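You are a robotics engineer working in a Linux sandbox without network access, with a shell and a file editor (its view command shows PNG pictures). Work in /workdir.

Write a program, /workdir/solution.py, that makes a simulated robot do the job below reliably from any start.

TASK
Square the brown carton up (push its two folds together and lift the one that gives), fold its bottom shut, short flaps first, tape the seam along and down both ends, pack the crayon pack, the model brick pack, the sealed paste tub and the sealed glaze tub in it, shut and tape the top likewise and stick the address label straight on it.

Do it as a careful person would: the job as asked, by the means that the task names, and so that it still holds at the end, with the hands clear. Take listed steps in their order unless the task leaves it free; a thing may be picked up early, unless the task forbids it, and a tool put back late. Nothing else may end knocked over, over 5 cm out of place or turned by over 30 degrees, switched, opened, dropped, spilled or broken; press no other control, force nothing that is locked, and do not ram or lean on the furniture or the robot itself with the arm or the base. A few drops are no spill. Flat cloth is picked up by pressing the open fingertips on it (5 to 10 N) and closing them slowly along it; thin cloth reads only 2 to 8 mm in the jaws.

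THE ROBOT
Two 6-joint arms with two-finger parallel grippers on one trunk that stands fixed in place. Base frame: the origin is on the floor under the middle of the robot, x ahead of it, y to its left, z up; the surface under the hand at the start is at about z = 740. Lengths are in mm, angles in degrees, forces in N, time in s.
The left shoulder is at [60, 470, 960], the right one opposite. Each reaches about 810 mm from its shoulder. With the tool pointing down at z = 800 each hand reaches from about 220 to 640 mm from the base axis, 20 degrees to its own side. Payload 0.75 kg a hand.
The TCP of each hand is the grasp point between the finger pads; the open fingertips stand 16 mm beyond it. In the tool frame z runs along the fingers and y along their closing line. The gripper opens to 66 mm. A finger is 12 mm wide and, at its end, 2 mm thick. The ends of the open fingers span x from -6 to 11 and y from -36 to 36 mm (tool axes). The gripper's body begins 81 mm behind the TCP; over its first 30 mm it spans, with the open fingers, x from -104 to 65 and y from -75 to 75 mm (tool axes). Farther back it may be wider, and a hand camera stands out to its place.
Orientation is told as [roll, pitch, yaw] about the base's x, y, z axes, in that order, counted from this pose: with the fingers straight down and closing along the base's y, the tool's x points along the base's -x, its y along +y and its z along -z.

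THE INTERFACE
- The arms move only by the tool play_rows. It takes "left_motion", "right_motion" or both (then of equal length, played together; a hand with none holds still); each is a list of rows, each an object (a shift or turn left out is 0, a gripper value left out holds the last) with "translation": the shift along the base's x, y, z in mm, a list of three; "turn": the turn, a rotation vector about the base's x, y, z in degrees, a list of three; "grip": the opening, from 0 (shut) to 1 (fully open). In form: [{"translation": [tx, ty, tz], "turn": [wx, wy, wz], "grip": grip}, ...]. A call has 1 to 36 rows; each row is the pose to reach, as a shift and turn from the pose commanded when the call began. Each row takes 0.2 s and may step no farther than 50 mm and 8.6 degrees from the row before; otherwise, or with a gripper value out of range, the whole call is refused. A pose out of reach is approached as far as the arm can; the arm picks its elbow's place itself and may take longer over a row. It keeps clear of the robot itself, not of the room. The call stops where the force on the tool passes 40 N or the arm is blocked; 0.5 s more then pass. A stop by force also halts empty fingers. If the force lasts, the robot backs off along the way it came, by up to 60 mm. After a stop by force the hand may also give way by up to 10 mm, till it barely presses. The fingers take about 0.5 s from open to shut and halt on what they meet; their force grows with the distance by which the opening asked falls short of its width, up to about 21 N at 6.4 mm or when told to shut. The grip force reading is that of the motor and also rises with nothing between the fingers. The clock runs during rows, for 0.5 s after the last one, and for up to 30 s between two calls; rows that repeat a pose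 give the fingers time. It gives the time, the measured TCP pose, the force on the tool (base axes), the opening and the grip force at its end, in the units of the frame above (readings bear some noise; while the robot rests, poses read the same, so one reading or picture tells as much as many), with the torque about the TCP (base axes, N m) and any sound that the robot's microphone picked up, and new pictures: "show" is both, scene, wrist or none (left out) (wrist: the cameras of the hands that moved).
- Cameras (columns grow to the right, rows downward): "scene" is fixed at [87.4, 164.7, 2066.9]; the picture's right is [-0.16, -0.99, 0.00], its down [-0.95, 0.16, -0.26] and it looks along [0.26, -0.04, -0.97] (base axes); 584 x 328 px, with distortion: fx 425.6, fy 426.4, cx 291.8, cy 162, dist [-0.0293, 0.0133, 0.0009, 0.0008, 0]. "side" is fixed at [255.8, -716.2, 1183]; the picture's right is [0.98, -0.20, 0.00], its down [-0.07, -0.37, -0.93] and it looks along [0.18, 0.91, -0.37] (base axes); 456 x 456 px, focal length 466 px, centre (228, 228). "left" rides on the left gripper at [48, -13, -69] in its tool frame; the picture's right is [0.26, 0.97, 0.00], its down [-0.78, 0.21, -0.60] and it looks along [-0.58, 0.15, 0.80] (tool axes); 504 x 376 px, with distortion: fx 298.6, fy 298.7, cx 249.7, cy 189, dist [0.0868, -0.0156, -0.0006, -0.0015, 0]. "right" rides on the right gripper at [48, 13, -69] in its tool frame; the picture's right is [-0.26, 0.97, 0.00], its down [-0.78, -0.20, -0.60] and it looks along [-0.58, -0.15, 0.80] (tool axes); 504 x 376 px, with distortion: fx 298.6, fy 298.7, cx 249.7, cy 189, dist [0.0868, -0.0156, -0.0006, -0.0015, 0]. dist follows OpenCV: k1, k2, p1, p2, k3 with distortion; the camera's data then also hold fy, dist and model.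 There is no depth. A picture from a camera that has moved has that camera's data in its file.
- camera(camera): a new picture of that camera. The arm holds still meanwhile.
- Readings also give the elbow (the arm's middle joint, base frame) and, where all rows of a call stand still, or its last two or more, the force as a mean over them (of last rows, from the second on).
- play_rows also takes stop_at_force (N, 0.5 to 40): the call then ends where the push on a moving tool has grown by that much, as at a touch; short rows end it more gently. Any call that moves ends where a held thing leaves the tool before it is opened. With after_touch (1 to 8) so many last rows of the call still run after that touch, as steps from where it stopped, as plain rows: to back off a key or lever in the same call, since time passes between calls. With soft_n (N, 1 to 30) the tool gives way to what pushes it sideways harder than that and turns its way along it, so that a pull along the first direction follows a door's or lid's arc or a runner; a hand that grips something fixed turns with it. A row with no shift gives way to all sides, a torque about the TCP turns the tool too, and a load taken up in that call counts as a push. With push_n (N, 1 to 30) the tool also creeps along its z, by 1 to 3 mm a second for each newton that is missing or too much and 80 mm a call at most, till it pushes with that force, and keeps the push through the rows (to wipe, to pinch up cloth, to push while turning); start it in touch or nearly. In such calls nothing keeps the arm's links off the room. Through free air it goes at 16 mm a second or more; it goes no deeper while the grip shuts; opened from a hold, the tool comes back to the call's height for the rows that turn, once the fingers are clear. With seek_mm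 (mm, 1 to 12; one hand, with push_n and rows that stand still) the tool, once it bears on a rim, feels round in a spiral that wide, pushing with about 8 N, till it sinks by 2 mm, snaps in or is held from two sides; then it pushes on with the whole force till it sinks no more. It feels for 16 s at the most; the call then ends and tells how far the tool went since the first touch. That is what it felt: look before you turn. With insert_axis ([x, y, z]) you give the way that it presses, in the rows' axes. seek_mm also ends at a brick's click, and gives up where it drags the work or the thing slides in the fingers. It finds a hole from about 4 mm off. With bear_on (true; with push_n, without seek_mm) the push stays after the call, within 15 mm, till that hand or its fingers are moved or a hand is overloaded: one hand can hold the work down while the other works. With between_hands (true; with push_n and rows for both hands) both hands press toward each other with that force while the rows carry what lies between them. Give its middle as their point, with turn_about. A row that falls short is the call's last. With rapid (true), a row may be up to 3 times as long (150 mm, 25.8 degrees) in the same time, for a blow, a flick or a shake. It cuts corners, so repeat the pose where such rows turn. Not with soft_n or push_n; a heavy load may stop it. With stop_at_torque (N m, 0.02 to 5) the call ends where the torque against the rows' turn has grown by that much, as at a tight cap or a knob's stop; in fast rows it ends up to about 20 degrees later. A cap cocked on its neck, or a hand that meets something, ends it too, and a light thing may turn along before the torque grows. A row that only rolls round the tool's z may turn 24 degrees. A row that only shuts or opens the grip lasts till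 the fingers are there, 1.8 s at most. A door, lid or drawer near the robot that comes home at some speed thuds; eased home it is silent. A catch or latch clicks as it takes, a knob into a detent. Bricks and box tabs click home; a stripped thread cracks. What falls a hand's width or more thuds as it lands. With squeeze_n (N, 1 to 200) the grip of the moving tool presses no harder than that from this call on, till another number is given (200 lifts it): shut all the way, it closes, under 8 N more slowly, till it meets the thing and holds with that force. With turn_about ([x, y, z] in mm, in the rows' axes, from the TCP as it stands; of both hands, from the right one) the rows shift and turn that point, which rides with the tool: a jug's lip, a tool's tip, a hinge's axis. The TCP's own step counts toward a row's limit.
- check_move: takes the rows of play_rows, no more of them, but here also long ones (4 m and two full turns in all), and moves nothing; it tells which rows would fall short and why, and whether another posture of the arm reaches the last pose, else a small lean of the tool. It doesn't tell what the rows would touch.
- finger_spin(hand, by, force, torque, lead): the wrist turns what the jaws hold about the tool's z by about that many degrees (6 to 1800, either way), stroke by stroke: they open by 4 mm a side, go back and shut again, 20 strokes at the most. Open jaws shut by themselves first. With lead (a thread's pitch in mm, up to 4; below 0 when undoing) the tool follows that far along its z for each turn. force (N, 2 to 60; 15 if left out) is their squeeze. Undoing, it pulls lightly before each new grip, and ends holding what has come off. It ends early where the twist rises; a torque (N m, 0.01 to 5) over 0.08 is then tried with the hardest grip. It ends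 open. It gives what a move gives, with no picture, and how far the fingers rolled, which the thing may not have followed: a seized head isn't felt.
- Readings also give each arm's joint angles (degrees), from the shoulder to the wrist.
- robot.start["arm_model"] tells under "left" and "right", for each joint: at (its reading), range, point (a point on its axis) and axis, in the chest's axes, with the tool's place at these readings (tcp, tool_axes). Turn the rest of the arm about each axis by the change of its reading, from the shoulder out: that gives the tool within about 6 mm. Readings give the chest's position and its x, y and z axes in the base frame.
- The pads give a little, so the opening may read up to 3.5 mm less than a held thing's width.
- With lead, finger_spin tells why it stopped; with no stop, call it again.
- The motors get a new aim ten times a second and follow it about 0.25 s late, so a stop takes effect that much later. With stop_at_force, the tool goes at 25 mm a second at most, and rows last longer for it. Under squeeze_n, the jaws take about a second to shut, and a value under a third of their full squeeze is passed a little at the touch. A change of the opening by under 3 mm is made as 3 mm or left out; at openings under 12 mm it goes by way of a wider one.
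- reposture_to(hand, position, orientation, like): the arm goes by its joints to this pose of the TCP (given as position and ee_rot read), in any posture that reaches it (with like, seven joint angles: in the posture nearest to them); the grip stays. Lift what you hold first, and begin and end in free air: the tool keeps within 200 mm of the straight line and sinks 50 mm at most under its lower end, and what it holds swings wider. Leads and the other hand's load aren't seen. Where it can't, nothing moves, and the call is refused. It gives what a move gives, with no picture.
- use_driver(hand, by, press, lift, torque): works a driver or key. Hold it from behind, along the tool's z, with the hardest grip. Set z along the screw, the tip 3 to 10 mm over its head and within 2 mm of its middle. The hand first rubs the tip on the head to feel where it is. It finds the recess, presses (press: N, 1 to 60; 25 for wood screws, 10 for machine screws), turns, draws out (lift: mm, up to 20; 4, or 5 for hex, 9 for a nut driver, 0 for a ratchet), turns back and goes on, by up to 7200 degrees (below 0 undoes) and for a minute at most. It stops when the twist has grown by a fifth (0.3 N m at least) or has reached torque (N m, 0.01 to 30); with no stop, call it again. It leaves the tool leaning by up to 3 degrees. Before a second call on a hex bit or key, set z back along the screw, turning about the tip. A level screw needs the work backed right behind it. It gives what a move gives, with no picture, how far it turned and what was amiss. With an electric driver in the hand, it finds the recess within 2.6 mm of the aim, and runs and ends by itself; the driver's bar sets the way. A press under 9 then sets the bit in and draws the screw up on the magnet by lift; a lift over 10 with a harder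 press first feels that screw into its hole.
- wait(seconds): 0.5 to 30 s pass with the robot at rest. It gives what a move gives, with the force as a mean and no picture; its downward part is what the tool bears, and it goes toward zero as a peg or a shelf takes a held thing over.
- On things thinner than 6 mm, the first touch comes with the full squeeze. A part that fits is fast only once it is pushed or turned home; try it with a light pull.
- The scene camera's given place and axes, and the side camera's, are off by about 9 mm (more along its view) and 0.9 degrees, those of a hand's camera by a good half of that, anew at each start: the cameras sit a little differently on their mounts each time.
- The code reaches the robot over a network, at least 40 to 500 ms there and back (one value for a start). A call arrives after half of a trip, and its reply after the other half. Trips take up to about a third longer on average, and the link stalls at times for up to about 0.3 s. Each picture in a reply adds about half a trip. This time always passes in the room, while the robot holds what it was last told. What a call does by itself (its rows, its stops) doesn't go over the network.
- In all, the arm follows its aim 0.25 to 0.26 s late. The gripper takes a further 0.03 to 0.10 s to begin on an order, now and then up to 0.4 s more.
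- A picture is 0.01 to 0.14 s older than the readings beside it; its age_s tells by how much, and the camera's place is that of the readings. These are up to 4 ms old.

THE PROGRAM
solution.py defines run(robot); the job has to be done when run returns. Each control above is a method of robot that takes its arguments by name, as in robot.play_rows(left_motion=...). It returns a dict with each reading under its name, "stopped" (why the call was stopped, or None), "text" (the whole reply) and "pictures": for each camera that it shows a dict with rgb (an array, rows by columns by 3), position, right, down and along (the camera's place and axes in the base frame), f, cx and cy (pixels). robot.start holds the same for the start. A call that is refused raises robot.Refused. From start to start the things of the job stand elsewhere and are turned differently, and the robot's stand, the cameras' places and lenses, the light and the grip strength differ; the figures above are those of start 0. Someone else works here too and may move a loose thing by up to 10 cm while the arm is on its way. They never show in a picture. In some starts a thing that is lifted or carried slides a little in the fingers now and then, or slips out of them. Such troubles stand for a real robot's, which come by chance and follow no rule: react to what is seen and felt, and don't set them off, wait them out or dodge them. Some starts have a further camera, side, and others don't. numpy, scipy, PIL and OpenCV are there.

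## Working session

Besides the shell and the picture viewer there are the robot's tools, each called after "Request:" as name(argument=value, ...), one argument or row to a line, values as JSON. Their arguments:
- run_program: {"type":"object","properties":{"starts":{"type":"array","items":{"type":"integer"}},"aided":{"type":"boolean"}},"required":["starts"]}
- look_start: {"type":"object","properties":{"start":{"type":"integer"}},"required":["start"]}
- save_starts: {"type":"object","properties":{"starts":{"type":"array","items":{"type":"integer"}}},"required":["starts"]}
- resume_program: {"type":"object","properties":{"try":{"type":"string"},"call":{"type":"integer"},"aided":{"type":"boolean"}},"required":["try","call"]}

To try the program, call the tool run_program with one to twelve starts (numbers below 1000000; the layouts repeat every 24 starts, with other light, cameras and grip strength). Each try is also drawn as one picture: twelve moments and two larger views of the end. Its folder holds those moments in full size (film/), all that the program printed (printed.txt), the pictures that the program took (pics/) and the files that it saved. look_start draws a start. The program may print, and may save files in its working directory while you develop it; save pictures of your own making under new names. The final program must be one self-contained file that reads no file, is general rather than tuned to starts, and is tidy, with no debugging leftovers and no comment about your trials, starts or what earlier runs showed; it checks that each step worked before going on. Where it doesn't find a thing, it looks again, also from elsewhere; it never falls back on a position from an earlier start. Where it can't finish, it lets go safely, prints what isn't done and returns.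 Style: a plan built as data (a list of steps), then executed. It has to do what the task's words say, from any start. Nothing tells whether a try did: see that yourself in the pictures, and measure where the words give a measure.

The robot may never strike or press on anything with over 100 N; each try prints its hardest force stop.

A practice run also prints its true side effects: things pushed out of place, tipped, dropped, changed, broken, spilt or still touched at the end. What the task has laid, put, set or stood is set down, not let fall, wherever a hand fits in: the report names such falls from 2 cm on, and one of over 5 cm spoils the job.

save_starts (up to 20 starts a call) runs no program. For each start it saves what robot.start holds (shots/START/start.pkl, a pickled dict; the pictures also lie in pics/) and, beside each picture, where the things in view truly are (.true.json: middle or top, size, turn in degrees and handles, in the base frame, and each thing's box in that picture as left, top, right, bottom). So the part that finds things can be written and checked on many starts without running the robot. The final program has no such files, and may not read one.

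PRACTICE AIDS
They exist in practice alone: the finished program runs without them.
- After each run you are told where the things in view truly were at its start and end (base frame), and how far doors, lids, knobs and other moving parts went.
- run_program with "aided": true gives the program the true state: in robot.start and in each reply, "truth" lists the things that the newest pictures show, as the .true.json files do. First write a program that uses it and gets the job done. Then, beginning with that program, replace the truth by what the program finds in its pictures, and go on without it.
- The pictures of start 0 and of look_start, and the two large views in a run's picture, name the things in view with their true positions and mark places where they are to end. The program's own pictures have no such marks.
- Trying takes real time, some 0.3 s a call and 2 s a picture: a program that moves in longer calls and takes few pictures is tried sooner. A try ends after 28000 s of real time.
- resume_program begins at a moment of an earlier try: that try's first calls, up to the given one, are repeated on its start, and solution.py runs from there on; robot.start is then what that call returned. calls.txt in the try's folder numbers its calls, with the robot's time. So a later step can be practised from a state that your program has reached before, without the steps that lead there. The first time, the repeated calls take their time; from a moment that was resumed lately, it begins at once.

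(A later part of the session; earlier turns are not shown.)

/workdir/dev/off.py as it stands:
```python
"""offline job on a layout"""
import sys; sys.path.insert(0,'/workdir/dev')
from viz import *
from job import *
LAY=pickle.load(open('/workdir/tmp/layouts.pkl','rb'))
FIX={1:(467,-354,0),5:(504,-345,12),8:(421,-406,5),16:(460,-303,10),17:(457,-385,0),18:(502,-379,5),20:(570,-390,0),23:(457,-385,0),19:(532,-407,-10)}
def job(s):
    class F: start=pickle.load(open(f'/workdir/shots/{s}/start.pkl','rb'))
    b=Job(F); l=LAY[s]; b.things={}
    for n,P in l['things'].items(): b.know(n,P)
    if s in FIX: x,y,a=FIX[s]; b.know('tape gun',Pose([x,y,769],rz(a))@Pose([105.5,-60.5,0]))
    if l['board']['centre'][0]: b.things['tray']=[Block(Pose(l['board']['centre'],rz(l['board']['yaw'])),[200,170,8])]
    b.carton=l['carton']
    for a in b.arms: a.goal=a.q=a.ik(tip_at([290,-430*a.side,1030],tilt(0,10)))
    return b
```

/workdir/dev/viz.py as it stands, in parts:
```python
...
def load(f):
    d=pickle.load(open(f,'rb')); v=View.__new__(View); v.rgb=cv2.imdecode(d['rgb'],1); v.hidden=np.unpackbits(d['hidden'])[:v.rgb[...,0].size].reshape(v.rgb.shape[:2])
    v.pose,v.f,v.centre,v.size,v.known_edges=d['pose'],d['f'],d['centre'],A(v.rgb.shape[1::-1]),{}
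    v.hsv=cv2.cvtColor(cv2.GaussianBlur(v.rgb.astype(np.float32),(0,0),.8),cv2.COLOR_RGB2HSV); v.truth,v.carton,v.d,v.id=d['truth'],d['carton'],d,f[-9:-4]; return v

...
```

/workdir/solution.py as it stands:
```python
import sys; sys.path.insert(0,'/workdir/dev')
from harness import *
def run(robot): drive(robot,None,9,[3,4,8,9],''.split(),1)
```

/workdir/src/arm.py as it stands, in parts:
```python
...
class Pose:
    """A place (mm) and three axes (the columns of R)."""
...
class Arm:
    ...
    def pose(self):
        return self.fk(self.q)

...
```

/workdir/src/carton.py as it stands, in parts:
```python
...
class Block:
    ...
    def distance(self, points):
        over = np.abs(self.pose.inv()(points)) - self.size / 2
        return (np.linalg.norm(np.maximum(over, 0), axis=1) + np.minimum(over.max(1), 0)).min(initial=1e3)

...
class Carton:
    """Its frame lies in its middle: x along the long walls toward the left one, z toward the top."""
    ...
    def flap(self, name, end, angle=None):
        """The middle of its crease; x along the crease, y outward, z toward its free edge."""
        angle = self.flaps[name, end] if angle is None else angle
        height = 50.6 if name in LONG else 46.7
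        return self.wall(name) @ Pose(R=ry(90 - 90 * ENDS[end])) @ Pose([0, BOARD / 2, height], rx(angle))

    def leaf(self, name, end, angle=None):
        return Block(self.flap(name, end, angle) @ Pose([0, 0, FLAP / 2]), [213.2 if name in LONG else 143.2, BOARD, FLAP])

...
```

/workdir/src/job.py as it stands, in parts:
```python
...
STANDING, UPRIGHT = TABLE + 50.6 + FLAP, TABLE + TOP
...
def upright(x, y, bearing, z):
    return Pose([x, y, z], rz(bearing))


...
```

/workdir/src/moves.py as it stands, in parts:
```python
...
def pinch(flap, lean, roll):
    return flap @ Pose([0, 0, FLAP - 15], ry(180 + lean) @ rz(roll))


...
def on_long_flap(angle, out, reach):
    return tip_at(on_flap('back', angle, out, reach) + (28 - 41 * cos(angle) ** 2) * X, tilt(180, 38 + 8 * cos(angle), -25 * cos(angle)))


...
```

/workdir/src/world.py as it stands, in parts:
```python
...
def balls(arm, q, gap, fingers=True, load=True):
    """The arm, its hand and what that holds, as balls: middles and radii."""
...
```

```bash
cd /workdir; cat src/find.py; cat dev/sol.sh dev/st.sh dev/lg.sh
```

```text
from eyes import *

# ---------------------------------------------------------------- finding the things

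SEARCH = [A([x, y, TABLE]) for y in (-380, 280, -50) for x in (400, 620)] + [A([450, y, TABLE]) for y in (-560, 480)]


def best_fit(pairs):
    return max(pairs, key=lambda pair: pair[1].found - .3 * pair[1].shown)


class Finder(Eyes):
    def nearer(self, place):
        return min(self.idle(), key=lambda arm: np.linalg.norm(arm.shoulder - place) + 100 * arm.side)

    def know(self, name, pose):
        self.places[name], self.things[name] = pose, THINGS[name].blocks(pose)

    def glimpse(self, name):
        """Rough poses of a thing: where it was, where the scene camera sees it, and what the hands find."""
        if name in self.places:
            yield self.places[name]
        self.park()
        for spot in [None] + SEARCH:
            view = self.overview() if spot is None else self.look(self.nearer(spot), spot, rise=75, distance=420, margin=60)
            pose, score = THINGS[name].spot(view)
            if score > .35:
                yield pose

    def find(self, name):
        """Its pose, from two close pictures that agree."""
        body = THINGS[name]
        for pose in self.glimpse(name):
            views = []
            for rise, aside in ((78, 0), (50, 25), (65, -30), (80, 0)):
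                middle = pose(body.middle)
                arm = self.nearer(middle)
                view = self.look(arm, middle, bearing_of(arm.shoulder - middle) + aside, rise, 220 + body.size[0])
                seen, score = body.spot(view, pose.p, 170)
                if score < .38:
                    break
                seen, fit = body.fit([view], seen, [5, 5, 4])
                if fit.share < .35:
                    continue
                views = views + [view] if np.linalg.norm(seen.p - pose.p) < 14 else [view]
                pose = seen
                self.know(name, pose)
                if len(views) == 2:
                    if name in ITEMS and body.fit(views, pose, [5, 5, 3, 6])[0].p[2] < body.level - 5:
                        pose = pose + (TABLE - TRAY) * Z
                    self.know(name, body.fit(views, pose, [4, 4, 2])[0])
                    return self.places[name]
        raise Failed(f'the {name} is not to be found')

    def confirm(self, name, arm):
        """A last picture from just short of a thing: its pose as this hand sees it."""
        pose, fit = THINGS[name].fit([self.view(arm)], self.places[name], [3, 3, 2])
        if fit.share < .3 or fit.found < 12 or pose.apart(self.places[name])[0] > 8:
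            raise Failed(f'the {name} is no longer where it was')
        return pose

    def survey(self):
        """Learns where the things stand that the arms have to keep clear of."""
        self.park()
        view = self.overview()
        for name, body in THINGS.items():
            pose, score = body.spot(view)
            if score > .45 and name != 'tape gun':
                self.know(name, body.fit([view], pose, [4, 4, 4])[0])
            else:
                self.find(name)
        frame = Pose([0, 0, TABLE], self.places['crayon pack'].R)
        corners = frame.inv()(np.vstack([self.things[name][0].corners for name in ITEMS]))[:, :2]
        self.things['tray'] = [Block(frame @ Pose([*(corners.max(0) + corners.min(0)) / 2, 4]), [*np.ptp(corners, axis=0) + 22, 8])]
        self.things.pop('all on the table', None)
        self.push_leaflet_back()

    def push_leaflet_back(self):
        """The leaflet stands behind all the things."""
        points, leaflet = np.vstack([block.rim() for blocks in self.things.values() for block in blocks] + [self.carton.corners]), ROOM['leaflet']
        while leaflet.distance(points) < 10:
            leaflet = Block(leaflet.pose + 5 * X, leaflet.size)
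        self.room['leaflet'] = leaflet

    def fit_carton(self, views, guess, spread, opening=0.0, flaps=(), give=0.0):
        """spread: how far its pose may be off; opening and give: how far its opening and the named upper flaps may be."""
        def carton(x):
            pose, x = nudged(guess.pose, x[:len(spread)]), x[len(spread):]
            turned = {**guess.flaps, **{(wall, 'top'): guess.flaps[wall, 'top'] + a for wall, a in zip(flaps, x[1:])}}
            return Carton(pose, guess.opening, turned).opened(guess.opening + x[0])

        fit = Fit([(view.edges('card'), True) for view in views], lambda x: carton(x).shape(guess), [*spread, opening + .01] + [give] * len(flaps))
        return carton(fit.x), fit

    def scan_flap(self, views, carton, wall):
        """The angle of an upper flap, of all that it can have, at which the carton's edges show best."""
        def worth(angle):
            trial = carton.at(carton.pose)
            trial.set([wall], angle)
            found, shown = support([(view.edges('card'), True) for view in views], *trial.shape(), 2)
            return found - .35 * shown - abs(angle - expected) * .05

        expected = carton.flaps[wall, 'top']
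        return max([expected, *np.arange(-98, 91 if wall in LONG else 100, 4.)], key=worth)

    def carton_views(self, aside):
        middle = self.carton.hull.pose.p
        views = [self.look(arm, middle, bearing_of(arm.shoulder - middle) + aside * arm.side, 52, 410) for arm in self.idle()]
        return views + [self.overview()]

    def other_guesses(self):
        """Where else, and how much more or less open, the carton may be."""
        carton = self.carton
        openings = (2, 15, 30, 45, 60) if carton.opening < 70 else carton.opening + A([0, 18, -18]) * (not self.taped)
        shifts = [NONE, *ring(45, 0, count=6), *ring(90, 0, count=10)]
        return [carton.at(carton.pose + shift).opened(opening) for opening in set(openings) for shift in shifts]

    def see_carton(self, flaps=(), spread=(10, 10, 4), opening=2.0):
        """Brings what is known of the carton up to date, the angles of the named upper flaps included."""
        def refined(carton):
            carton, _ = self.fit_carton(views, carton, spread, opening, flaps, 5)
            for wall in flaps:
                carton.set([wall], self.scan_flap(views, carton, wall))
            return self.fit_carton(views, carton, A(spread) / 3, opening / 2, flaps, 3)

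        flaps = () if self.taped else flaps
        for aside in (0, 30, -25):
            views = self.carton_views(aside)
            carton, fit = refined(self.carton)
            if fit.share < (.42 if self.taped else .52):
                rough = best_fit(self.fit_carton(views, guess, [22, 22, 12], 4) for guess in self.other_guesses())
                carton, fit = best_fit([(carton, fit), refined(rough[0])])
            if self.judge(carton, fit):
                moved, self.carton = self.carton.pose.apart(carton.pose)[0], carton
                if moved < 50:
                    return carton
        raise Failed('the carton does not show as expected')

    def judge(self, carton, fit):
        return fit.share > .4 and fit.found > 120

    def gun_grip(self, guess):
        """The right hand's pose on the gun: it may have drooped about the closing line and slid along the pads."""
        def grip(x):
            return Pose(guess.p + [x[1], x[3], x[2]], ry(x[0]) @ guess.R)

        view, hand = self.view(self.L), self.R.pose
        view.pose = view.pose @ self.camera_error(view, [1, 1, 1, .6, .6, .4])
        _, fit = GUN_HEAD.fit([view], None, [4, 4, 1.5, 1], lambda _, x: hand @ grip(x).inv())
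        return grip(fit.x), fit

    def tape_cover(self, view, stations):
        """For each station, a frame on the carton's skin with y across the seam: whether tape lies there, or None where it doesn't show."""
        across = np.r_[-8, 0, 8, -62, -52, 52, 62]
        redness = cv2.GaussianBlur(np.log((view.rgb[..., 0] + 6.) / (view.rgb[..., 2] + 6.)), (0, 0), 1)
        for station in stations:
            points = station(across[:, None] * Y)
            shown, values = view.shows(points), view.sample(redness, view.project(points))
            plain = shown[:3].all() and shown[3:].any() and unit(view.pose.p - station.p) @ station.R[:, 2] > .25
            yield values[:3].min() - np.median(values[3:][shown[3:]]) if plain else None

    def label_slip(self, view):
        """How the label has shifted and turned in the left hand's fingers, in that tool's axes."""
        def slip(x):
            return Pose([x[0], 0, x[1]], ry(x[2]))

        hand = self.L.pose
        fit = Fit([(view.edges('white'), True)], lambda x: ((hand @ slip(x))(hanging_label(25 + x[3])), []), [4, 4, 4, 10])
        return slip(fit.x), fit

    def see_in_carton(self, name):
        """The pose of a thing in the carton's frame, or None if it isn't there."""
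        carton, body = self.carton, THINGS[name]
        rest = Pose([0, 0, carton.pose([0, 0, FLOOR + body.size[2] / 2])[2]])
        for rise in (88, 72):
            view = self.look(self.L, carton.pose.p, rise=rise, distance=300)
            pose, score = body.spot(view, carton.pose.p, 115, rest)
            pose = carton.pose.inv() @ body.fit([view], pose, [4, 4, 4], screens=carton.blocks().values())[0]
            if score > .3 and (np.abs(pose.p[:2]) < [95, 60]).all():
                return pose
        return None
#!/bin/bash
# sol.sh last [state-run next]
cd /workdir; ST=None
if [ -n "$2" ]; then F=$(ls runs/$2/s$(printf %02d $3)_*.pkl | tail -1); ST="'/workdir/$F'"; echo $F; fi
cat > solution.py <<EE
import sys; sys.path.insert(0,'/workdir/dev')
from harness import *
def run(robot): drive(robot,$ST,$1,[$4],'$5'.split(),${P:-6})
EE
#!/bin/bash
# st.sh run start from to : the log between step numbers
W=${W:-150} N=9999 /workdir/dev/lg.sh $1 $2 | awk -v a=$3 -v b=${4:-$3} '/^[0-9]+ [a-z_]+ /{k=$1} k>=a&&k<=b' | grep -vE "misfits|camera|^ (left|right) \[|left the tool" | sed 's/ \[0 0 0 0\]$//; s/\[0 0 0\] //; s/ err \[[^]]*\]/ e/'
#!/bin/bash
D=$(ls -d /workdir/runs/${1:-}*start${2:-}*|sort -V|tail -1); sed 's/\. /  /g; s/\.\]/]/g; s/  */ /g; s/\[ /[/g; s/-0 /0 /g' $D/log.txt | cut -c1-${W:-170} | tail -${N:-200}
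```

```bash
cd /workdir; cat dev/harness.py; cat src/eyes.py | sed -n 1,150p
```

```text
"""logging wrapper for production classes"""
import sys,os,pickle,time,traceback; sys.path[:0]=['/workdir/src','/workdir/dev']
import viz; from viz import *
from plan import *
LOG=open('log.txt','a',buffering=1)
TRACE=[None]
def fmt(w):
    if isinstance(w,(float,np.floating)): return '%.2f'%w if abs(w)<10 else '%.1f'%w
    return str(w)
def say(*w): print(*map(fmt,w),file=LOG)
class Counted:
    def __init__(s,robot,n=0): s.robot,s.n,s.start,s.Refused=robot,n,robot.start,robot.Refused
    def __getattr__(s,k):
        f=getattr(s.robot,k)
        def g(*a,**kw):
            try: r=f(*a,**kw)
            except s.Refused as e: say('    REFUSED',k,e); raise
            s.n+=1
            if r.get('stopped'): say('    STOP',s.n,r['stopped'][:150])
            for l in r['text'].splitlines():
                if l.startswith('heard') and not TRACE[0]: say('    ',s.n,l[:80])
            return r
        return g
def like(t,c):
    """truth carton t, named like c"""
    best=None
    for k in(t,t.turned_over()):
        sw={'front':'back','back':'front','left':'right','right':'left'}
        for m in(k,Carton(k.pose@Pose(R=rz(180)),k.opening,{(sw[w],e):a for (w,e),a in k.flaps.items()})):
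            d=m.pose.apart(c.pose)[1]
            if best is None or d<best[0]: best=(d,m)
    return best[1]
class Dev(Job):
    def __init__(s,robot):
        s.tr={}; s.now={}; s.shots=0; s.G=None; s.tc=None; s.recent={}; super().__init__(Counted(robot))
    def play(s,tracks,*a,**k):
        g={m:m.goal for m in tracks}; super().play(tracks,*a,**k)
        for m in tracks:
            if m.pose.apart(m.target)[0]>14: say('    OFF',s.robot.n,m.name,(m.pose.p-m.target.p).round(),m.goal.round(),*[l[:200] for l in s.reply['text'].splitlines() if not re.match('left_|right_|time|chest|truth',l)][:2])
        with open('track.txt','a') as f:
            for m in tracks: print(s.robot.n,int(m.side),int(bool(m.holds)),*np.r_[m.goal,m.q-m.goal,m.drift,m.trim,m.sag(m.goal,m.force),m.goal-g[m],m.force].round(3),file=f)
    def note(s,*w): say('   ',*w)
    def read(s,r):
        super().read(r)
    def picture(s,c):
        r=s.robot.camera(camera=c); s.read(r) if 'left_position' in r else 0
        s.now={t['name']:t for t in r.get('truth') or []}
        for k,n in NAMES.items():
            if n in s.now and n in s.tr and k not in [a.holds for a in s.arms] and k not in s.grips and np.linalg.norm(A(s.now[n]['centre'])-s.tr[n]['centre'])>8: say('    MOVED',s.robot.n,k,s.tr[n]['centre'],s.now[n]['centre'],s.now[n]['yaw']-s.tr[n]['yaw'])
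        s.tr.update(s.now); s.recent.update(s.now); s.shots+=1; return r['pictures'][c]
    def keep(s,v,c):
        v.id='%04d%s'%(s.robot.n,c[0]); v.truth=s.now
        pickle.dump(dict(rgb=cv2.imencode('.png',v.rgb)[1],hidden=np.packbits(v.hidden),pose=v.pose,f=v.f,centre=v.centre,truth=s.now,carton=s.carton,G=s.G,places=s.places,grip=dict(s.grips),L=(s.L.pose,s.L.gap),R=(s.R.pose,s.R.gap)),open('v%s.pkl'%v.id,'wb')); return v
    def view(s,arm): return s.keep(super().view(arm),arm.name)
    def overview(s): return s.keep(super().overview(),'scene')
    def true(s,c):
        t=true_carton(s.recent,s.tc)
        if t is None or s.G is None: return None
        s.tc=t; return like(t.at(s.G@t.pose),c)
    def camera_error(s,v,sp):
        e=super().camera_error(v,sp); say('    camera',e.p,turn_of(e.R)); return e
    def calibrate(s):
        super().calibrate(); t=true_carton(s.now)
        if t: t=flat_carton(*t.pose.p[:2],bearing_of(t.pose.R[:,2])); s.G=s.carton.pose@t.pose.inv(); say('    gauge',offset_of(s.carton.pose,t.pose))
        for a in s.arms: say('   ',a.name,a.error,a.mount.p)
    def carton_views(s,aside):
        s.recent={}; s.views=super().carton_views(aside); return s.views
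    def judge(s,c,fit):
        t=s.true(c); ok=super().judge(c,fit); T=lambda k:A([k.flaps[w,'top'] for w in WALLS]).round()
        say('    carton',s.views[0].id,c.pose.p.round(),'%.0f'%bearing_of(c.pose.R[:,0]),'open %.0f'%c.opening,T(c),'share %.2f/%d'%(fit.share,fit.found),'' if ok else 'BAD',*(['err',offset_of(c.pose,t.pose),'%.0f'%(c.opening-t.opening),T(t)] if t else []))
        return ok
    def thing(s,tag,n,P):
        t=s.tr.get(NAMES[n]); e=offset_of(P,s.G@true_pose(n,t))[[0,1,3,2]] if t and s.G else ''
        if t and s.G: e[3]=wrap(e[3],THINGS[n].period)
        say('   ',tag,n,s.robot.n,P.p.round(),'err',e); return P
    def find(s,n): return s.thing('find',n,super().find(n))
    def confirm(s,n,arm): return s.thing('confirm',n,super().confirm(n,arm))
    def label_slip(s,v):
        P,f=super().label_slip(v); say('    slip',v.id,f.x,'%.2f/%d'%(f.share,f.found)); return P,f
    def see_in_carton(s,n):
        P=super().see_in_carton(n); t=s.tr.get(NAMES[n]); say('    in carton',s.robot.n,P and P.p.round(),*([s.carton.pose.inv()(s.G(t['centre'])).round(),t.get('tilt')] if t and s.G else [])); return P
    def check_hold(s,a,w):
        if a.holds in ITEMS:
            s.view(a); t=s.now.get(NAMES[a.holds]); H=a.pose@s.grips[a.holds].inv()
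            say('    hold',s.robot.n,a.gap,*([H.inv()(s.G(t['centre'])).round(),t.get('tilt')] if t and s.G else []))
        super().check_hold(a,w)
    def step(s,name,*args):
        k=next((i for i in range(FIRST[s.stage],len(STEPS)) if STEPS[i]==(name,*args) and i>=s.next),None) if name not in('recover','clear_hands') else None
        if name=='recover': s.next=FIRST[s.stage]; s.skip=0
        if k is not None and k<s.skip: s.next=k+1; return
        if k is not None and k>s.last: raise KeyboardInterrupt
        say(k,name,*args,'@%d'%s.robot.n); TRACE[:]=[k in s.trace,*s.cams]
        try: super().step(name,*args)
        except Exception as e:
            say('FAILED @%d'%s.robot.n,repr(e)[:200],*['%s:%d'%(f.name,f.lineno) for f in traceback.extract_tb(e.__traceback__)[2:]]); s.overview()
            s.fails+=1
            if s.fails>s.patience: raise KeyboardInterrupt
            raise
        if k is not None:
            s.next=k+1; s.stage=max(i for i,f in enumerate(FIRST) if f<=s.next); r,s.robot,s.views,s.reply=s.robot,s.robot.n,None,None; pickle.dump(s,open('s%02d_%d.pkl'%(s.next,r.n),'wb')); s.robot=r
    def gun_grip(s,guess):
        g,f=super().gun_grip(guess); t=s.tr.get('red tape gun'); P=s.R.pose@g.inv()
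        say('    grip',s.robot.n,'pitch %.1f'%turn_of(g.R@(DOWN@rz(180)).T)[1],g.p-GUN_GRIP.p,'share %.2f/%d'%(f.share,f.found),*(['err',(P([-141.5,50.5,0])-s.G(t['centre']))@s.carton.pose.R,(P([-235.5,33.5,0])-s.G(t['handles'][0]))@s.carton.pose.R] if t and s.G else [])); return g,f
    def perform(s,frame,moves):
        if not TRACE[0]: return super().perform(frame,moves)
        for m in moves:
            super().perform(frame,[m]); snd=s.sounds; s.recent={}; v=s.overview() if TRACE[0]!='side' else None
            for c in TRACE[1:]:
                if c=='side': cv2.imwrite('side%04d.png'%s.robot.n,s.picture('side')['rgb'][:,:,::-1])
                else: s.view(s.L if c=='left' else s.R)
            t=s.true(s.carton); F=s.carton.pose; s.sounds=snd
            hands=['%s%s%s g%.0f'%(a.name[0],str(F.inv()(a.target([2.8,0,16])).round()).replace('.',''),str(((a.pose([2.8,0,16])-a.target([2.8,0,16]))@F.R).round()).replace('.',''),a.gap) for k,a in enumerate(s.arms) if m.poses[k]]
            g=s.recent.get('red tape gun')
            if g and t and s.R.holds:
                T=(s.G.inv()@t.pose).inv(); c,h=T(g['centre']),T(g['handles'][0]); d=c-h; le=np.degrees(np.arctan2(-d[0],-d[2]))-10.25; st=np.degrees(np.arcsin(d[1]/95.5))
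                Rg=ry(le)@np.column_stack([-Z,-X,Y]); ro=c+Rg@[141.5,-50.5,0]+[0,d[1]*1.4,-TOP]; W=F.inv()@s.R.target@s.grips['tape gun'].inv(); M=F.inv()@s.R.pose@s.grips['tape gun'].inv(); lean=lambda P:np.degrees(np.arctan2(-P.R[0,0],-P.R[2,0]))
                hands=['want',(W.p-TOP*Z).round(),'%.0f'%lean(W),'read',(M.p-TOP*Z).round(),'%.0f'%lean(M),'true',ro.round(),'%.0f st%.0f g%.1f'%(le,st,s.R.gap),snd[6:]]
            say('     .',s.robot.n,*hands,*(['c',F.inv()(t.pose.p).round(),turn_of(F.R.T@t.pose.R).round(),'%.0f'%t.opening,A([t.flaps[w,'top'] for w in WALLS]).round()] if t else []))
STEPS=[st for _,steps in PLAN for st in steps]
FIRST=list(np.cumsum([0]+[len(st) for _,st in PLAN]))
def drive(robot,state=None,last=99,trace=(),cams=(),patience=6):
    if state:
        b=pickle.load(open(state,'rb')); n=b.robot; b.robot=Counted(robot,n); b.read(robot.start); b.room={**ROOM,'leaflet':b.room['leaflet']}; d=Dev(robot); b.__dict__={**d.__dict__,**b.__dict__}; [setattr(a,'__dict__',{**e.__dict__,**a.__dict__}) for a,e in zip(b.arms,d.arms)]
    else: b=Dev(robot); b.next=b.stage=0
    b.skip,b.next,b.last,b.trace,b.cams,b.fails,b.patience=b.next,FIRST[b.stage],last,trace,cams,0,patience
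    try: carry_out(b,PLAN[b.stage:])
    except KeyboardInterrupt: pass
    return b
from moves import *

# ---------------------------------------------------------------- getting about, looking, and learning the arms' errors

ARM_SPREAD = A([1, 1, 1, 3, 3, 3, 6, 6, 6, .4, .4])
MOUNT_SPREAD = A([.6, .5, .6, .25, .25, .25])
ROOM = {'table': Block(Pose([600, 0, TABLE - 100]), [1600, 2000, 200]),
        'bench': Block(Pose([-120, 0, 735]), [600, 2000, 200]),
        'trunk': Block(Pose([-200, 0, 1000]), [440, 600, 800]),
        'leaflet': Block(Pose([790, -75, 850], ry(36)), [150, 750, 380]),
        'wall': Block(Pose([400, 722, 1200]), [1600, 200, 1200]),
        'left corner': Block(Pose([950, 620, 900]), [300, 260, 400]),
        'right side': Block(Pose([600, -740, TABLE]), [800, 400, 110])}


def flat_carton(x, y, yaw):
    return Carton(Pose([x, y, TABLE + 5.9], rz(yaw) @ np.column_stack([Y, Z, X])), 2.0)


def offset_of(pose, other):
    """The nudge that takes other to pose."""
    shift, twist = pose.p - other.p, turn_of(pose.R @ other.R.T)
    return A([shift[0], shift[1], twist[2], shift[2], twist[0], twist[1]])


def follow(arm, path, near, closely):
    track = [arm.ik(path[0], near)]
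    for a, b in zip(path, path[1:]):
        count = int(max(A(a.apart(b)) / [15, 4])) + 1 if closely else 1
        for k in range(count):
            track.append(arm.ik(a.toward(b, (k + 1) / count) if closely else b, track[-1]))
    return A(track)


def postures(arm, path, closely=True):
    """The joint angles along a path, for each way of bending the wrist that can follow it."""
    try:
        q = arm.ik(path[0])
        tracks = [follow(arm, path, near, closely) for near in (q, A([*q[:3], wrap(q[3] + 180), -q[4], wrap(q[5] + 180)]))]
    except Unreachable:
        return []
    return [t for t in tracks if min(map(room, t)) > 1 and np.abs(np.diff(t, axis=0)).max(initial=0) < (40 if closely else 100)]


def gaze(arm, at, bearing, rise, distance, roll=0):
    """The hand's pose that shows a place clear of the fingers, from that bearing and angle of rise."""
    ray = -rz(bearing) @ ry(-rise) @ X
    camera = axes(ray, rz(bearing) @ ry(-rise) @ Z) @ rz(roll) @ rx(-10)
    return Pose(at - ray * distance, camera) @ arm.mount.inv()


class Eyes(Rig):
    def __init__(self, robot):
        super().__init__(robot)
        self.things = {'all on the table': [Block(Pose([600, 0, TABLE]), [800, 1200, 160])]}
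        self.room, self.places = dict(ROOM), {}
        self.carton, self.taped = None, False
        self.scene_error = Pose()

    def other(self, arm):
        return self.L if arm is self.R else self.R

    def idle(self):
        return [arm for arm in self.arms if not arm.holds and not arm.force.any()]

    def obstacles(self, without=None):
        return list(self.room.values()) + [block for name, blocks in self.things.items() if name != without for block in blocks]

    def space(self, arm, gap=None, extra=()):
        other = self.other(arm)
        blocks = self.obstacles() + list(extra) + list(self.carton.blocks().values() if self.carton and arm.holds != 'carton' else [])
        return Space(arm, blocks, balls(other, other.goal, other.gap), gap)

    def travel(self, arm, path, gap=None, extra=()):
        """Through free air to the first pose of a path, in a posture that can follow the rest."""
        tracks = postures(arm, path if isinstance(path, list) else [path])
        if not tracks:
            raise Unreachable(f'the {arm.name} arm cannot reach')
        best = max(tracks, key=lambda t: min(20, *map(room, t)) - np.abs(t[0] - arm.goal).sum() / 100)
        self.go(arm, best[0], gap, extra)

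    def go(self, arm, q, gap=None, extra=()):
        other = self.other(arm)
        if self.space(arm, gap).distances(q)[-1] < 12 and other in self.idle():
            self.park(other)
        way = self.space(arm, gap, extra).route(arm.goal, q)
        if gap is not None and abs(gap - arm.gap) > 1.5:
            self.grip({arm: gap})
        for via in way:
            self.swing({arm: via})
        self.sync(arm, q)

    def park(self, *arms):
        for arm in arms or self.idle():
            place = tip_at([290, -430 * arm.side, 1030], tilt(0, 10))
            if arm.target.apart(place)[0] > 60:
                self.travel(arm, place)

    def look(self, arm, at, bearing=None, rise=60, distance=330, margin=35, extra=()):
        """A picture of a place from the reachable spot nearest to the one asked for."""
        bearing = bearing_of(arm.shoulder - at) if bearing is None else bearing
        space = self.space(arm, None if arm.holds else 66, extra)
        changes = np.random.default_rng(2).normal(size=(900, 4)) * np.linspace(0, 1, 900)[:, None] ** .7
        for change in sorted(changes, key=np.linalg.norm):
            b, r, d, roll = A([bearing, rise, distance, 0]) + change * [25, 12, 45, 50]
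            found = [t[0] for t in postures(arm, [gaze(arm, at, b, min(r, 100), d, roll)]) if room(t[0]) > 8 and abs(t[0, 4]) > 8]
            found = [q for q in found if space.clearance(q) > margin]
            if found:
                self.go(arm, min(found, key=lambda q: np.abs(q - arm.goal).sum()), None if arm.holds else 66, extra)
                return self.view(arm)
        raise Unreachable(f'no place for the {arm.name} hand to look from')

    def picture(self, camera):
        reply = self.robot.camera(camera=camera)
        if 'left_position' in reply:
            self.read(reply)
        return reply['pictures'][camera]

    def view(self, arm):
        other, picture = self.other(arm), self.picture(arm.name)
        view = View(picture, arm.pose @ arm.mount)
        for side in (-1, 1):
            view.hide_hull(arm.pose(finger_corners(arm.gap, side)))
        view.hide_balls(*balls(other, other.q, other.gap, load=False))
        return view

    def overview(self):
        picture = self.picture('scene')
        view = View(picture, Pose(picture['position'], np.column_stack([picture[k] for k in ('right', 'down', 'along')])) @ self.scene_error)
        for arm in self.arms:
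            view.hide_balls(*balls(arm, arm.q, arm.gap, load=False))
        return view

    def spot_flat_carton(self, view):
        """Where a card-coloured rectangle of its size fits best on the table."""
        grid = np.stack(np.meshgrid(np.arange(80, 900, 5.), np.arange(-600, 500, 5.), [TABLE + 12], indexing='ij'), -1)[:, :, 0]
        level = ((view.sample(view.tinted('card'), view.project(grid)) * 2. - 1) * view.shows(grid)).astype(np.float32)
        found = []
        for yaw in range(-60, 61, 4):
            within = (np.abs(np.stack(np.meshgrid(*[np.arange(-260, 261, 5.)] * 2, indexing='ij'), -1) @ rz(yaw)[:2, :2]) - [126, 184]).max(-1)
            score = cv2.filter2D(level, -1, np.float32(2 * (within < 0) - 1.) * (within < 20), borderType=cv2.BORDER_CONSTANT)
            found.append((score.max(), *grid.reshape(-1, 3)[score.argmax(), :2], yaw))
        score, *place = max(found)
        return flat_carton(*place) if score > 1800 else None

    def find_flat_carton(self):
        looks = [self.overview] + [lambda arm=arm, y=y: self.look(arm, A([430, y, TABLE]), rise=75, distance=480, margin=70)
                                   for arm, y in ((self.R, -100), (self.L, 50), (self.R, -250))]
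        for look in looks:
            carton = self.spot_flat_carton(look())
```

```bash
cd /workdir; dev/st.sh 090 100 9 9 | head -70
```

```text
9 fold_long_flaps @397
 409 l[-13 99 119][-1 -1 -1] g0 r[13 -99 119][1 1 3] g0 c [0 0 -0] [0 0 -0] 90 [95 97 0 -1]
 411 l[-12 76 112][-1 -6 2] g0 r[12 -76 112][3 2 7] g0 c [0 -4 -0] [0 0 -1] 90 [95 97 10 10]
 413 l[-7 62 109][-2 5 4] g0 r[7 -62 109][4 2 7] g0 c [1 -1 -0] [0 0 -2] 92 [95 96 14 19]
 415 l[1 49 102][-2 8 4] g0 r[-1 -49 102][5 1 6] g0 c [4 2 -0] [0 0 -5] 93 [95 96 26 27]
 OFF 416 left [-15 -9 4] [62 40 57 1 41 11] left joints allow a turn about the tool's z of: [180.0, -160.0] right joints allow a turn about the tool's
 417 l[11 38 92][-2 18 4] g0 r[-11 -38 92][5 1 7] g0 c [4 4 -0] [0 0 -6] 93 [95 96 31 38]
 OFF 418 left [-22 -14 6] [62 39 60 1 40 5] left joints allow a turn about the tool's z of: [180.0, -170.0] right joints allow a turn about the tool's
 419 l[20 31 80][-3 26 6] g0 r[-20 -31 80][2 0 5] g0 c [2 -2 -0] [0 0 -6] 93 [95 96 31 57]
 OFF 420 left [-24 -12 1] [61 39 61 2 40 -1] left joints allow a turn about the tool's z of: [170.0, -170.0] right joints allow a turn about the tool'
 421 l[26 26 66][-1 27 1] g0 r[-26 -26 66][-1 -1 4] g0 c [-4 -15 -0] [0 0 -12] 92 [95 96 23 76]
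 OFF 422 left [-20 -13 7] [61 40 61 1 41 -7] left joints allow a turn about the tool's z of: [170.0, -180.0] right joints allow a turn about the tool'
 423 l[28 26 52][-3 24 7] g0 r[-28 -26 52][-1 0 4] g0 c [-7 -21 -0] [0 0 -15] 91 [95 96 20 89]
 OFF 424 left [-19 -11 7] [61 41 61 1 42 -7] left joints allow a turn about the tool's z of: [160.0, -180.0] right joints allow a turn about the tool'
 425 l[28 27 50][-2 22 7] g0 r[-28 -27 50][-1 -1 4] g0 c [-7 -22 -0] [0 0 -15] 91 [95 96 21 91]
 OFF 426 left [-13 -8 -2] [61 39 58 1 46 -6] left joints allow a turn about the tool's z of: [170.0, -180.0]
 427 l[28 27 81][-1 15 -2] g0 c [-7 -23 -0] [0 0 -16] 91 [95 97 18 91]
 429 l[28 44 99][0 -1 -1] g0 c [-6 -23 -0] [0 0 -16] 91 [95 97 14 91]
 431 l[28 62 107][-2 0 3] g0 c [-6 -22 -0] [0 0 -16] 91 [95 97 14 91]
 433 l[78 72 142][-1 0 -1] g0 c [-6 -22 -0] [0 0 -16] 91 [95 97 14 91]
 carton 0437l [432 -124 867] 99 open 91 [96 98 14 90] share 0.72/351 e 0 [95 97 14 91]
 444 l[68 26 95][-3 4 -4] g66 c [-1 -1 -0] [0 0 -1] 91 [95 97 19 91]
 OFF 445 left [-13 -9 2] [53 45 41 10 72 -30] left joints allow a turn about the tool's z of: [140.0, -200.0]
 446 l[68 14 84][-7 15 2] g66 c [-1 -2 -0] [0 0 -1] 90 [95 97 24 91]
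 OFF 447 left [-16 -12 2] [53 46 41 10 72 -31] left joints allow a turn about the tool's z of: [140.0, -200.0]
 448 l[68 7 75][-9 18 2] g66 c [-2 -5 -0] [0 0 -2] 90 [95 97 28 91]
 OFF 449 left [-19 -12 -4] [52 47 41 10 70 -32] left joints allow a turn about the tool's z of: [140.0, -200.0]
 450 l[68 2 65][-8 21 -4] g66 c [-5 -13 -0] [0 0 -6] 89 [95 96 18 91]
 OFF 451 left [-18 -10 -7] [52 47 43 10 69 -32] left joints allow a turn about the tool's z of: [140.0, -200.0]
 452 l[68 0 54][-6 20 -7] g66 c [-6 -18 -0] [0 0 -8] 89 [96 96 14 91]
 OFF 453 left [-15 -7 -11] [52 47 43 10 69 -32] left joints allow a turn about the tool's z of: [140.0, -200.0]
 454 l[68 0 54][-4 16 -11] g66 c [-6 -19 -0] [0 0 -10] 89 [99 96 15 91]
 456 r[-68 -27 90][0 2 4] g0 c [-7 -30 -0] [0 0 -6] 93 [106 96 17 54]
 carton 0460r [457 -131 867] 86 open 89 [90 90 11 45] share 0.67/300 e 0 [119 96 10 48]
FAILED @461 Failed('the long flaps do not stay down') fold_long_flaps:291
```

```bash
cd /workdir; dev/st.sh 090 100 8 8 | grep -v OFF | head -40; dev/st.sh 090 101 8 8 | grep -v OFF | head -14; cat dev/dry.py | head -60; cat dev/dryall.sh
```

```text
8 fold_short_flaps @317
 329 l[126 0 107][0 0 2] g60 r[-126 0 107][0 0 -1] g60 c [1 0 -0] [0 0 -0] 90 [1 1 0 -1]
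 331 l[92 0 103][0 1 -0] g60 r[-92 0 103][4 1 -1] g60 c [1 0 -0] [0 0 -0] 90 [26 27 0 -1]
 333 l[75 0 94][0 0 -0] g60 r[-75 0 94][2 0 0] g60 c [2 0 -0] 90 [42 41 0 -1]
 335 l[62 0 80][0 0 -0] g60 r[-62 0 80][1 -1 -0] g60 c [1 -1 -0] 90 [58 58 0 -1]
 337 l[54 0 63][0 0 2] g60 r[-54 0 63][1 0 1] g60 c [1 0 -0] 90 [74 74 0 -1]
 339 l[60 0 45][0 1 -4] g60 r[-60 0 45][5 0 0] g60 c [2 0 -0] 90 [100 95 0 -1]
 341 l[63 0 28][1 1 -4] g60 r[-63 0 28][-2 -1 0] g60 c [2 0 -0] 90 [119 118 0 -1]
 343 l[57 0 71]g60 r[-57 0 71][0 0 1] g60 c [2 -1 -0] [0 0 0] 90 [67 65 0 -1]
 345 l[75 0 95][-1 2 2] g60 r[-75 0 95][1 -1 0] g60 c [2 -1 -0] 90 [63 61 0 -1]
 347 l[79 0 123][-2 1 0] g60 r[-79 0 123][0 0 1] g60 c [2 -1 -0] 90 [63 61 0 -1]
 carton 0352l [410 -127 867] 115 open 90 [63 62 -2 -2] share 0.65/567 e 0 [63 61 0 -1]
 368 l[106 0 85]g60 r[-106 0 85][-1 0 -1] g60 c [0 0 -0] [0 0 -0] 90 [63 61 0 -1]
 370 l[106 0 13][-3 -1 7] g60 r[-106 0 13][1 -2 5] g60 c [0 0 -0] [0 0 -0] 91 [112 117 0 -1]
 372 l[106 0 13][-4 -1 6] g47 r[-106 0 13][5 -2 4] g47 c [0 0 -0] 90 [120 124 0 -1]
 374 l[106 0 13][-4 0 7] g34 r[-106 0 13][8 -1 4] g34 c [1 1 -0] 90 [127 130 0 -1]
 379 l[106 0 13][-3 0 6] g24 r[-106 0 13][4 0 3] g24 c [1 1 -0] [0 0 -0] 90 [139 144 0 -1]
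 384 l[106 0 13][-1 0 4] g15 r[-106 0 13][-1 -1 2] g15 c [-1 0 0] 90 [158 160 0 -1]
 386 l[106 0 13][-1 0 4] g60 r[-106 0 13][-1 -1 3] g60 c [-2 0 -0] 90 [119 120 0 -1]
 388 l[106 0 130][1 1 -0] g60 r[-106 0 130][-1 0 0] g60 c [-2 1 -0] 90 [95 97 0 -1]
 carton 0392l [410 -128 867] 115 open 90 [96 98 -2 -2] share 0.68/597 e 0 [95 97 0 -1]
8 fold_short_flaps @403
 415 l[126 0 107][0 0 -1] g60 r[-126 0 107][-1 0 -0] g60 c [1 0 -0] 90 [1 1 0 -1]
 417 l[92 0 103][0 2 -0] g60 r[-92 0 103][2 1 1] g60 c [2 1 -0] [0 0 1] 90 [26 24 0 -1]
 419 l[75 0 94][0 2 1] g60 r[-75 0 94][3 -1 -0] g60 c [2 0 -0] [0 0 1] 91 [42 42 0 -1]
 421 l[62 0 80][1 2 1] g60 r[-62 0 80][2 -1 0] g60 c [3 0 -0] [0 0 1] 91 [58 58 0 -1]
 423 l[54 0 63][0 2 -0] g60 r[-54 0 63][1 1 0] g60 c [2 1 -0] 90 [76 75 0 -1]
 425 l[60 0 45][1 3 -6] g60 r[-60 0 45][7 1 5] g60 c [2 1 -0] 90 [101 90 0 -1]
 427 l[63 0 28][2 1 -5] g60 r[-63 0 28][-3 -2 1] g60 c [2 1 -0] [0 0 1] 90 [120 118 0 -1]
 429 l[57 0 71][-1 -1 2] g60 r[-57 0 71][-3 0 -2] g60 c [2 0 -0] 90 [66 67 0 -2]
 431 l[75 0 95][0 0 -1] g60 r[-75 0 95][1 -1 -0] g60 c [2 0 -0] 90 [63 62 0 -2]
 433 l[79 0 123][1 0 5] g60 r[-79 0 123][0 2 0] g60 c [2 0 -0] 90 [63 62 0 -2]
 carton 0438l [415 -138 867] 112 open 90 [64 62 -2 -2] share 0.71/595 e 0 [63 62 0 -2]
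 453 l[106 0 85]g60 r[-106 0 85][0 1 1] g60 c [0 0 -0] [0 0 0] 90 [63 62 0 -2]
 455 l[106 0 13][-1 0 5] g60 r[-106 0 13][3 -3 2] g60 c [0 0 -0] 90 [116 119 0 -2]
"""dry run on a layout: a perfect robot, no pictures"""
import sys; sys.path.insert(0,'/workdir/dev')
from off import *
import off,plan,traceback
class Rb:
    class Refused(Exception): pass
    def wait(s,**k): pass
class Dry(Job):
    def play(s,tracks,grips=None,hold=0,forces=None,**k):
        for a,t in tracks.items():
            a.goal=a.q=t[-1]
            if forces and a in forces: a.force=forces[a]
            if grips and a in grips: a.gap=max(grips[a],s.width) if grips[a]==0 else grips[a]
        for a,t in tracks.items():
            sp=Space(a,s.obstacles(),balls(s.other(a),s.other(a).goal,s.other(a).gap)); d=sp.distances(t[-1],False); 
            if d.min()<s.worst[0]: s.worst=(d.min(),a.name[0]+str([f.lineno for f in traceback.extract_stack() if f.filename.endswith('job.py')][0]),(list(ROOM)+[n for n,b in s.things.items() for _ in b]+['arm'])[d.argmin()])
        s.calls+=1; s.sounds=''
    def sync(s,a,q): a.goal=a.q=q
    def pause(s,t): pass
    def view(s,a): pass
    def overview(s): pass
    def calibrate(s): pass
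    def note(s,*a): pass
    def tape_cover(s,v,st): return [1]*len(st)
    def survey(s): s.push_leaflet_back()
    def find(s,n):
        P=s.places[n]; s.look(s.nearer(P.p),P(THINGS[n].middle),rise=50,distance=280); s.width={'tape gun':19,'label':0}.get(n,THINGS[n].size[1]-2); return P
    def confirm(s,n,a): return s.places[n]
    def see_carton(s,*a,**k): s.carton_views(0); s.width=0; return s.carton
    def fit_carton(s,v,g,*a):
        class F: found=g.opening; shown=0; share=1
        return g,F
    def see_in_carton(s,n): s.look(s.L,s.carton.pose.p,rise=88,distance=300); return Pose([*SPOTS[n][1:3],FLOOR+THINGS[n].size[2]/2],rz(SPOTS[n][3]))
    def check_hold(s,*a): pass
    def check_label(s): pass
    def label_slip(s,v):
        class F: share=1
        return Pose(),F
    def gun_grip(s,g):
        class F: share=1
        return g,F
off.Job=Dry
if __name__=='__main__':
  import job as J,traceback
  ch=J.choose
  def choose(*a,**k):
    r=ch(*a,**k); notes.append('%s %.0f'%(r[0].round(),r[1])); return r
  J.choose=choose
  for s in map(int,sys.argv[1:]):
    b=off.job(s); b.robot=Rb(); b.calls=0; b.width=0; t0=time.time(); notes=[]
    if any(n not in b.places for n in THINGS): print(s,'incomplete'); continue
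    for name,*args in [st for _,steps in plan.PLAN for st in steps]:
        b.worst=(99,); 
        try: getattr(b,name)(*args)
        except Exception as e: notes.append('FAILED %s %r %s'%(name,e,['%s:%d'%(f.name,f.lineno) for f in traceback.extract_tb(e.__traceback__)[1:]])); break
        if b.worst[0]<4 and not(b.worst[2]=='table' and name in('pack','put_gun_back')): notes.append('%s:%.0f %s %s'%(name,b.worst[0],b.worst[1],b.worst[2]))
    print(s,'%.0fs %d'%(time.time()-t0,b.calls),' | '.join(dict.fromkeys(notes)),flush=True)
#!/bin/bash
cd /workdir; L=(${@:-$(seq 0 23)}); H=$(( (${#L[@]}+1)/2 ))
OMP_NUM_THREADS=1 python3 dev/dry.py ${L[@]:0:$H} > tmp/dry_a.txt 2>&1 & OMP_NUM_THREADS=1 python3 dev/dry.py ${L[@]:$H} > tmp/dry_b.txt 2>&1; wait
cat tmp/dry_a.txt tmp/dry_b.txt | sed 's/\. /  /g; s/\.\]/]/g; s/  */ /g; s/\[ /[/g; s/ | put_back:-[0-9] r[0-9]* table//; s/ | stand_long_flaps:-3 l[0-9]* arm//; s/^\([0-9]*\) [0-9]*s [0-9]*/\1/' | cut -c1-330
```

```bash
cd /workdir; cat dev/off.py | head -30; cat > tmp/t1.py <<'E'
import sys; sys.path.insert(0,'/workdir/dev')
from off import *
b=job(22); R,L=b.R,b.L
for z in (STANDING,UPRIGHT):
  for pl in ((412,-127,114.5),(430,-140,112),(400,-110,118)):
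    c=Carton(upright(*pl,z))
    for lean in (15,25,33,42):
        g=pinch(c.flap('front','top'),lean,180)
        out=[]
        for P in (g,g@Pose([0,0,-45]),g@Pose([0,0,-60]),g+40*Z):
            try: q=R.ik(P,A([0,0,0,0,60,0.])); out.append('%s'%q.round().astype(int))
            except Unreachable: out.append('far')
        print(z,pl,lean,*out)
c=Carton(upright(412,-127,114.5,STANDING)); P=c.pose@on_long_flap(92,1,50); q=L.ik(P); pts,r=balls(L,q,0)
for a in range(0,91,10):
    lf=c.leaf('front','top',a); print(a,round(min(lf.distance(p[None])-k for p,k in zip(pts,r))),end='; ')
E
python3 tmp/t1.py | sed 's/  */ /g'
```

```text
"""offline job on a layout"""
import sys; sys.path.insert(0,'/workdir/dev')
from viz import *
from job import *
LAY=pickle.load(open('/workdir/tmp/layouts.pkl','rb'))
FIX={1:(467,-354,0),5:(504,-345,12),8:(421,-406,5),16:(460,-303,10),17:(457,-385,0),18:(502,-379,5),20:(570,-390,0),23:(457,-385,0),19:(532,-407,-10)}
def job(s):
    class F: start=pickle.load(open(f'/workdir/shots/{s}/start.pkl','rb'))
    b=Job(F); l=LAY[s]; b.things={}
    for n,P in l['things'].items(): b.know(n,P)
    if s in FIX: x,y,a=FIX[s]; b.know('tape gun',Pose([x,y,769],rz(a))@Pose([105.5,-60.5,0]))
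    if l['board']['centre'][0]: b.things['tray']=[Block(Pose(l['board']['centre'],rz(l['board']['yaw'])),[200,170,8])]
    b.carton=l['carton']
    for a in b.arms: a.goal=a.q=a.ik(tip_at([290,-430*a.side,1030],tilt(0,10)))
    return b
866.6 (412, -127, 114.5) 15 [ 36 45 37 15 94 -76] [ 35 51 17 16 108 -74] far [ 36 53 14 16 109 -72]
866.6 (412, -127, 114.5) 25 [ 33 42 45 25 89 -81] [ 31 43 35 25 98 -79] [ 30 45 29 25 102 -78] [ 33 44 33 25 98 -77]
866.6 (412, -127, 114.5) 33 [ 31 41 49 33 87 -85] [ 28 41 42 33 94 -83] [ 27 42 38 33 97 -82] [ 31 42 40 33 94 -80]
866.6 (412, -127, 114.5) 42 [ 28 41 54 42 85 -90] [ 25 40 48 42 91 -89] [ 24 40 46 42 94 -88] [ 28 41 46 42 90 -85]
866.6 (430, -140, 112) 15 [ 34 47 34 15 96 -76] far far far
866.6 (430, -140, 112) 25 [ 31 44 42 25 90 -80] [ 29 45 31 25 100 -78] [ 28 48 24 26 104 -77] [ 31 47 28 25 100 -76]
866.6 (430, -140, 112) 33 [ 28 42 47 33 87 -84] [ 26 43 39 33 95 -82] [ 25 43 35 33 98 -81] [ 28 44 37 33 95 -80]
866.6 (430, -140, 112) 42 [ 26 42 51 42 85 -90] [ 22 41 46 42 92 -88] [ 21 42 43 42 94 -87] [ 26 42 43 42 91 -84]
866.6 (400, -110, 118) 15 [ 39 47 33 15 97 -77] far far far
866.6 (400, -110, 118) 25 [ 36 44 41 25 91 -81] [ 34 46 29 25 101 -79] [ 33 49 21 26 106 -77] [ 36 48 27 25 101 -76]
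866.6 (400, -110, 118) 33 [ 33 43 46 33 88 -85] [ 31 44 37 33 96 -83] [ 30 44 33 33 99 -82] [ 33 44 35 33 96 -80]
866.6 (400, -110, 118) 42 [ 31 42 50 42 86 -90] [ 27 42 44 42 93 -88] [ 26 43 41 42 96 -87] [ 31 43 42 42 92 -85]
792.3 (412, -127, 114.5) 15 [ 36 45 52 15 80 -80] [ 35 43 46 15 88 -79] [ 35 43 44 15 90 -79] [ 36 44 46 15 87 -78]
792.3 (412, -127, 114.5) 25 [ 33 43 56 25 77 -86] [ 31 41 52 25 84 -86] [ 30 41 50 25 86 -85] [ 33 42 51 25 83 -84]
792.3 (412, -127, 114.5) 33 [ 31 43 59 34 76 -92] [ 28 41 56 33 82 -91] [ 27 41 54 33 84 -91] [ 31 42 55 33 81 -88]
792.3 (412, -127, 114.5) 42 [ 28 44 62 43 76 -98] [ 25 42 59 43 82 -97] [ 24 41 58 42 84 -97] [ 28 42 58 43 80 -94]
792.3 (430, -140, 112) 15 [ 34 46 50 15 81 -80] [ 33 45 44 15 89 -79] [ 32 45 41 15 92 -79] [ 34 45 43 15 89 -78]
792.3 (430, -140, 112) 25 [ 31 45 54 25 78 -86] [ 29 43 50 25 85 -85] [ 28 42 48 25 87 -85] [ 31 43 49 25 84 -83]
792.3 (430, -140, 112) 33 [ 28 44 57 34 77 -91] [ 26 42 54 33 83 -90] [ 25 42 52 33 85 -90] [ 28 43 53 33 82 -88]
792.3 (430, -140, 112) 42 [ 26 45 60 43 77 -98] [ 22 43 57 42 82 -97] [ 21 42 56 42 84 -96] [ 26 43 56 43 81 -93]
792.3 (400, -110, 118) 15 [ 39 46 49 15 82 -81] [ 38 45 43 15 89 -80] [ 37 45 40 15 92 -80] [ 39 46 43 15 89 -79]
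792.3 (400, -110, 118) 25 [ 36 45 54 25 79 -87] [ 34 43 49 25 85 -86] [ 33 43 47 25 88 -85] [ 36 44 48 25 85 -84]
792.3 (400, -110, 118) 33 [ 33 45 57 34 78 -92] [ 31 43 53 33 84 -91] [ 30 42 51 33 86 -91] [ 33 43 52 33 83 -88]
792.3 (400, -110, 118) 42 [ 31 45 59 43 78 -98] [ 27 44 56 42 83 -97] [ 26 43 55 42 85 -96] [ 31 43 55 42 82 -94]
0 27; 10 15; 20 8; 30 7; 40 14; 50 16; 60 11; 70 11; 80 14; 90 19; 
```

```bash
cd /workdir; dev/st.sh 090 100 4 4 | grep -v "OFF\|^ [0-9]" | head -20; python3 - <<'E'
import sys,glob; sys.path.insert(0,'/workdir/dev')
from harness import *
for st in (100,101,106):
    fs=sorted(glob.glob(f'/workdir/runs/090_start{st}/v*.pkl'))
    for f in fs:
        d=pickle.load(open(f,'rb')); c=d['carton']
        if c and d['R'][1]<5 and f.endswith('l.pkl'):
            H=c.flap('front','top').inv()@d['R'][0]; print(st,f[-10:],H.p.round(),H.R[:,2].round(2),np.degrees(np.arctan2(H.R[0,2],-H.R[2,2])).round())
E
```

```text
4 square_up @159
 carton 0184l [415 -74 904] 91 open 113 [0 0 0 0] share 0.69/311 e 0 [0 1 0 -2]
 carton 0226l [422 -74 886] 90 open 88 [0 0 0 0] share 0.69/329 e 0 [2 1 0 -2]
FAILED @232 Unreachable('right') square_up:201 set_carton_down:212 move:332 tracks:325 ik:166 solve:144
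None recover @233
 carton 0241l [411 -126 867] 114 open 90 [0 1 -2 -1] share 0.67/558 e 0 [1 1 0 -1]
4 square_up @246
 carton 0262l [425 -63 911] 91 open 90 [0 1 -2 -1] share 0.73/341 e 0 [1 1 0 -2]
 carton 0300l [424 -71 889] 90 open 88 [0 0 0 0] share 0.70/327 e 0 [2 1 0 -2]
 carton 0312l [411 -129 867] 115 open 90 [0 0 0 0] share 0.61/489 e 0 [1 1 0 -1]
100 v0184l.pkl [ 0.  0. 62.] [-0.5  0.  -0.8] -33.0
100 v0226l.pkl [-1.  3. 66.] [-0.5 -0.  -0.9] -31.0
100 v0262l.pkl [-0. -0. 61.] [-0.5  0.  -0.8] -33.0
100 v0300l.pkl [ 0.  2. 60.] [-0.5 -0.  -0.8] -33.0
100 v0437l.pkl [36. 17. 51.] [-0.6 -0.8 -0. ] -89.0
101 v0267l.pkl [-0. -0. 61.] [-0.6 -0.  -0.8] -33.0
101 v0309l.pkl [-2. -0. 73.] [-0.5 -0.  -0.9] -30.0
101 v0346l.pkl [ 0. -0. 61.] [-0.5 -0.  -0.8] -33.0
101 v0386l.pkl [-3. -0. 58.] [-0.5 -0.1 -0.8] -32.0
101 v0522l.pkl [38. 18. 50.] [-0.6 -0.8 -0. ] -90.0
106 v0211l.pkl [-0. -0. 62.] [-0.6  0.  -0.8] -33.0
106 v0255l.pkl [ 5.  3. 71.] [-0.4 -0.  -0.9] -26.0
106 v0293l.pkl [ 0.  0. 62.] [-0.5  0.  -0.8] -33.0
106 v0333l.pkl [-1.  2. 62.] [-0.6 -0.  -0.8] -33.0
106 v0469l.pkl [36. 19. 49.] [-0.6 -0.8 -0. ] -89.0
```

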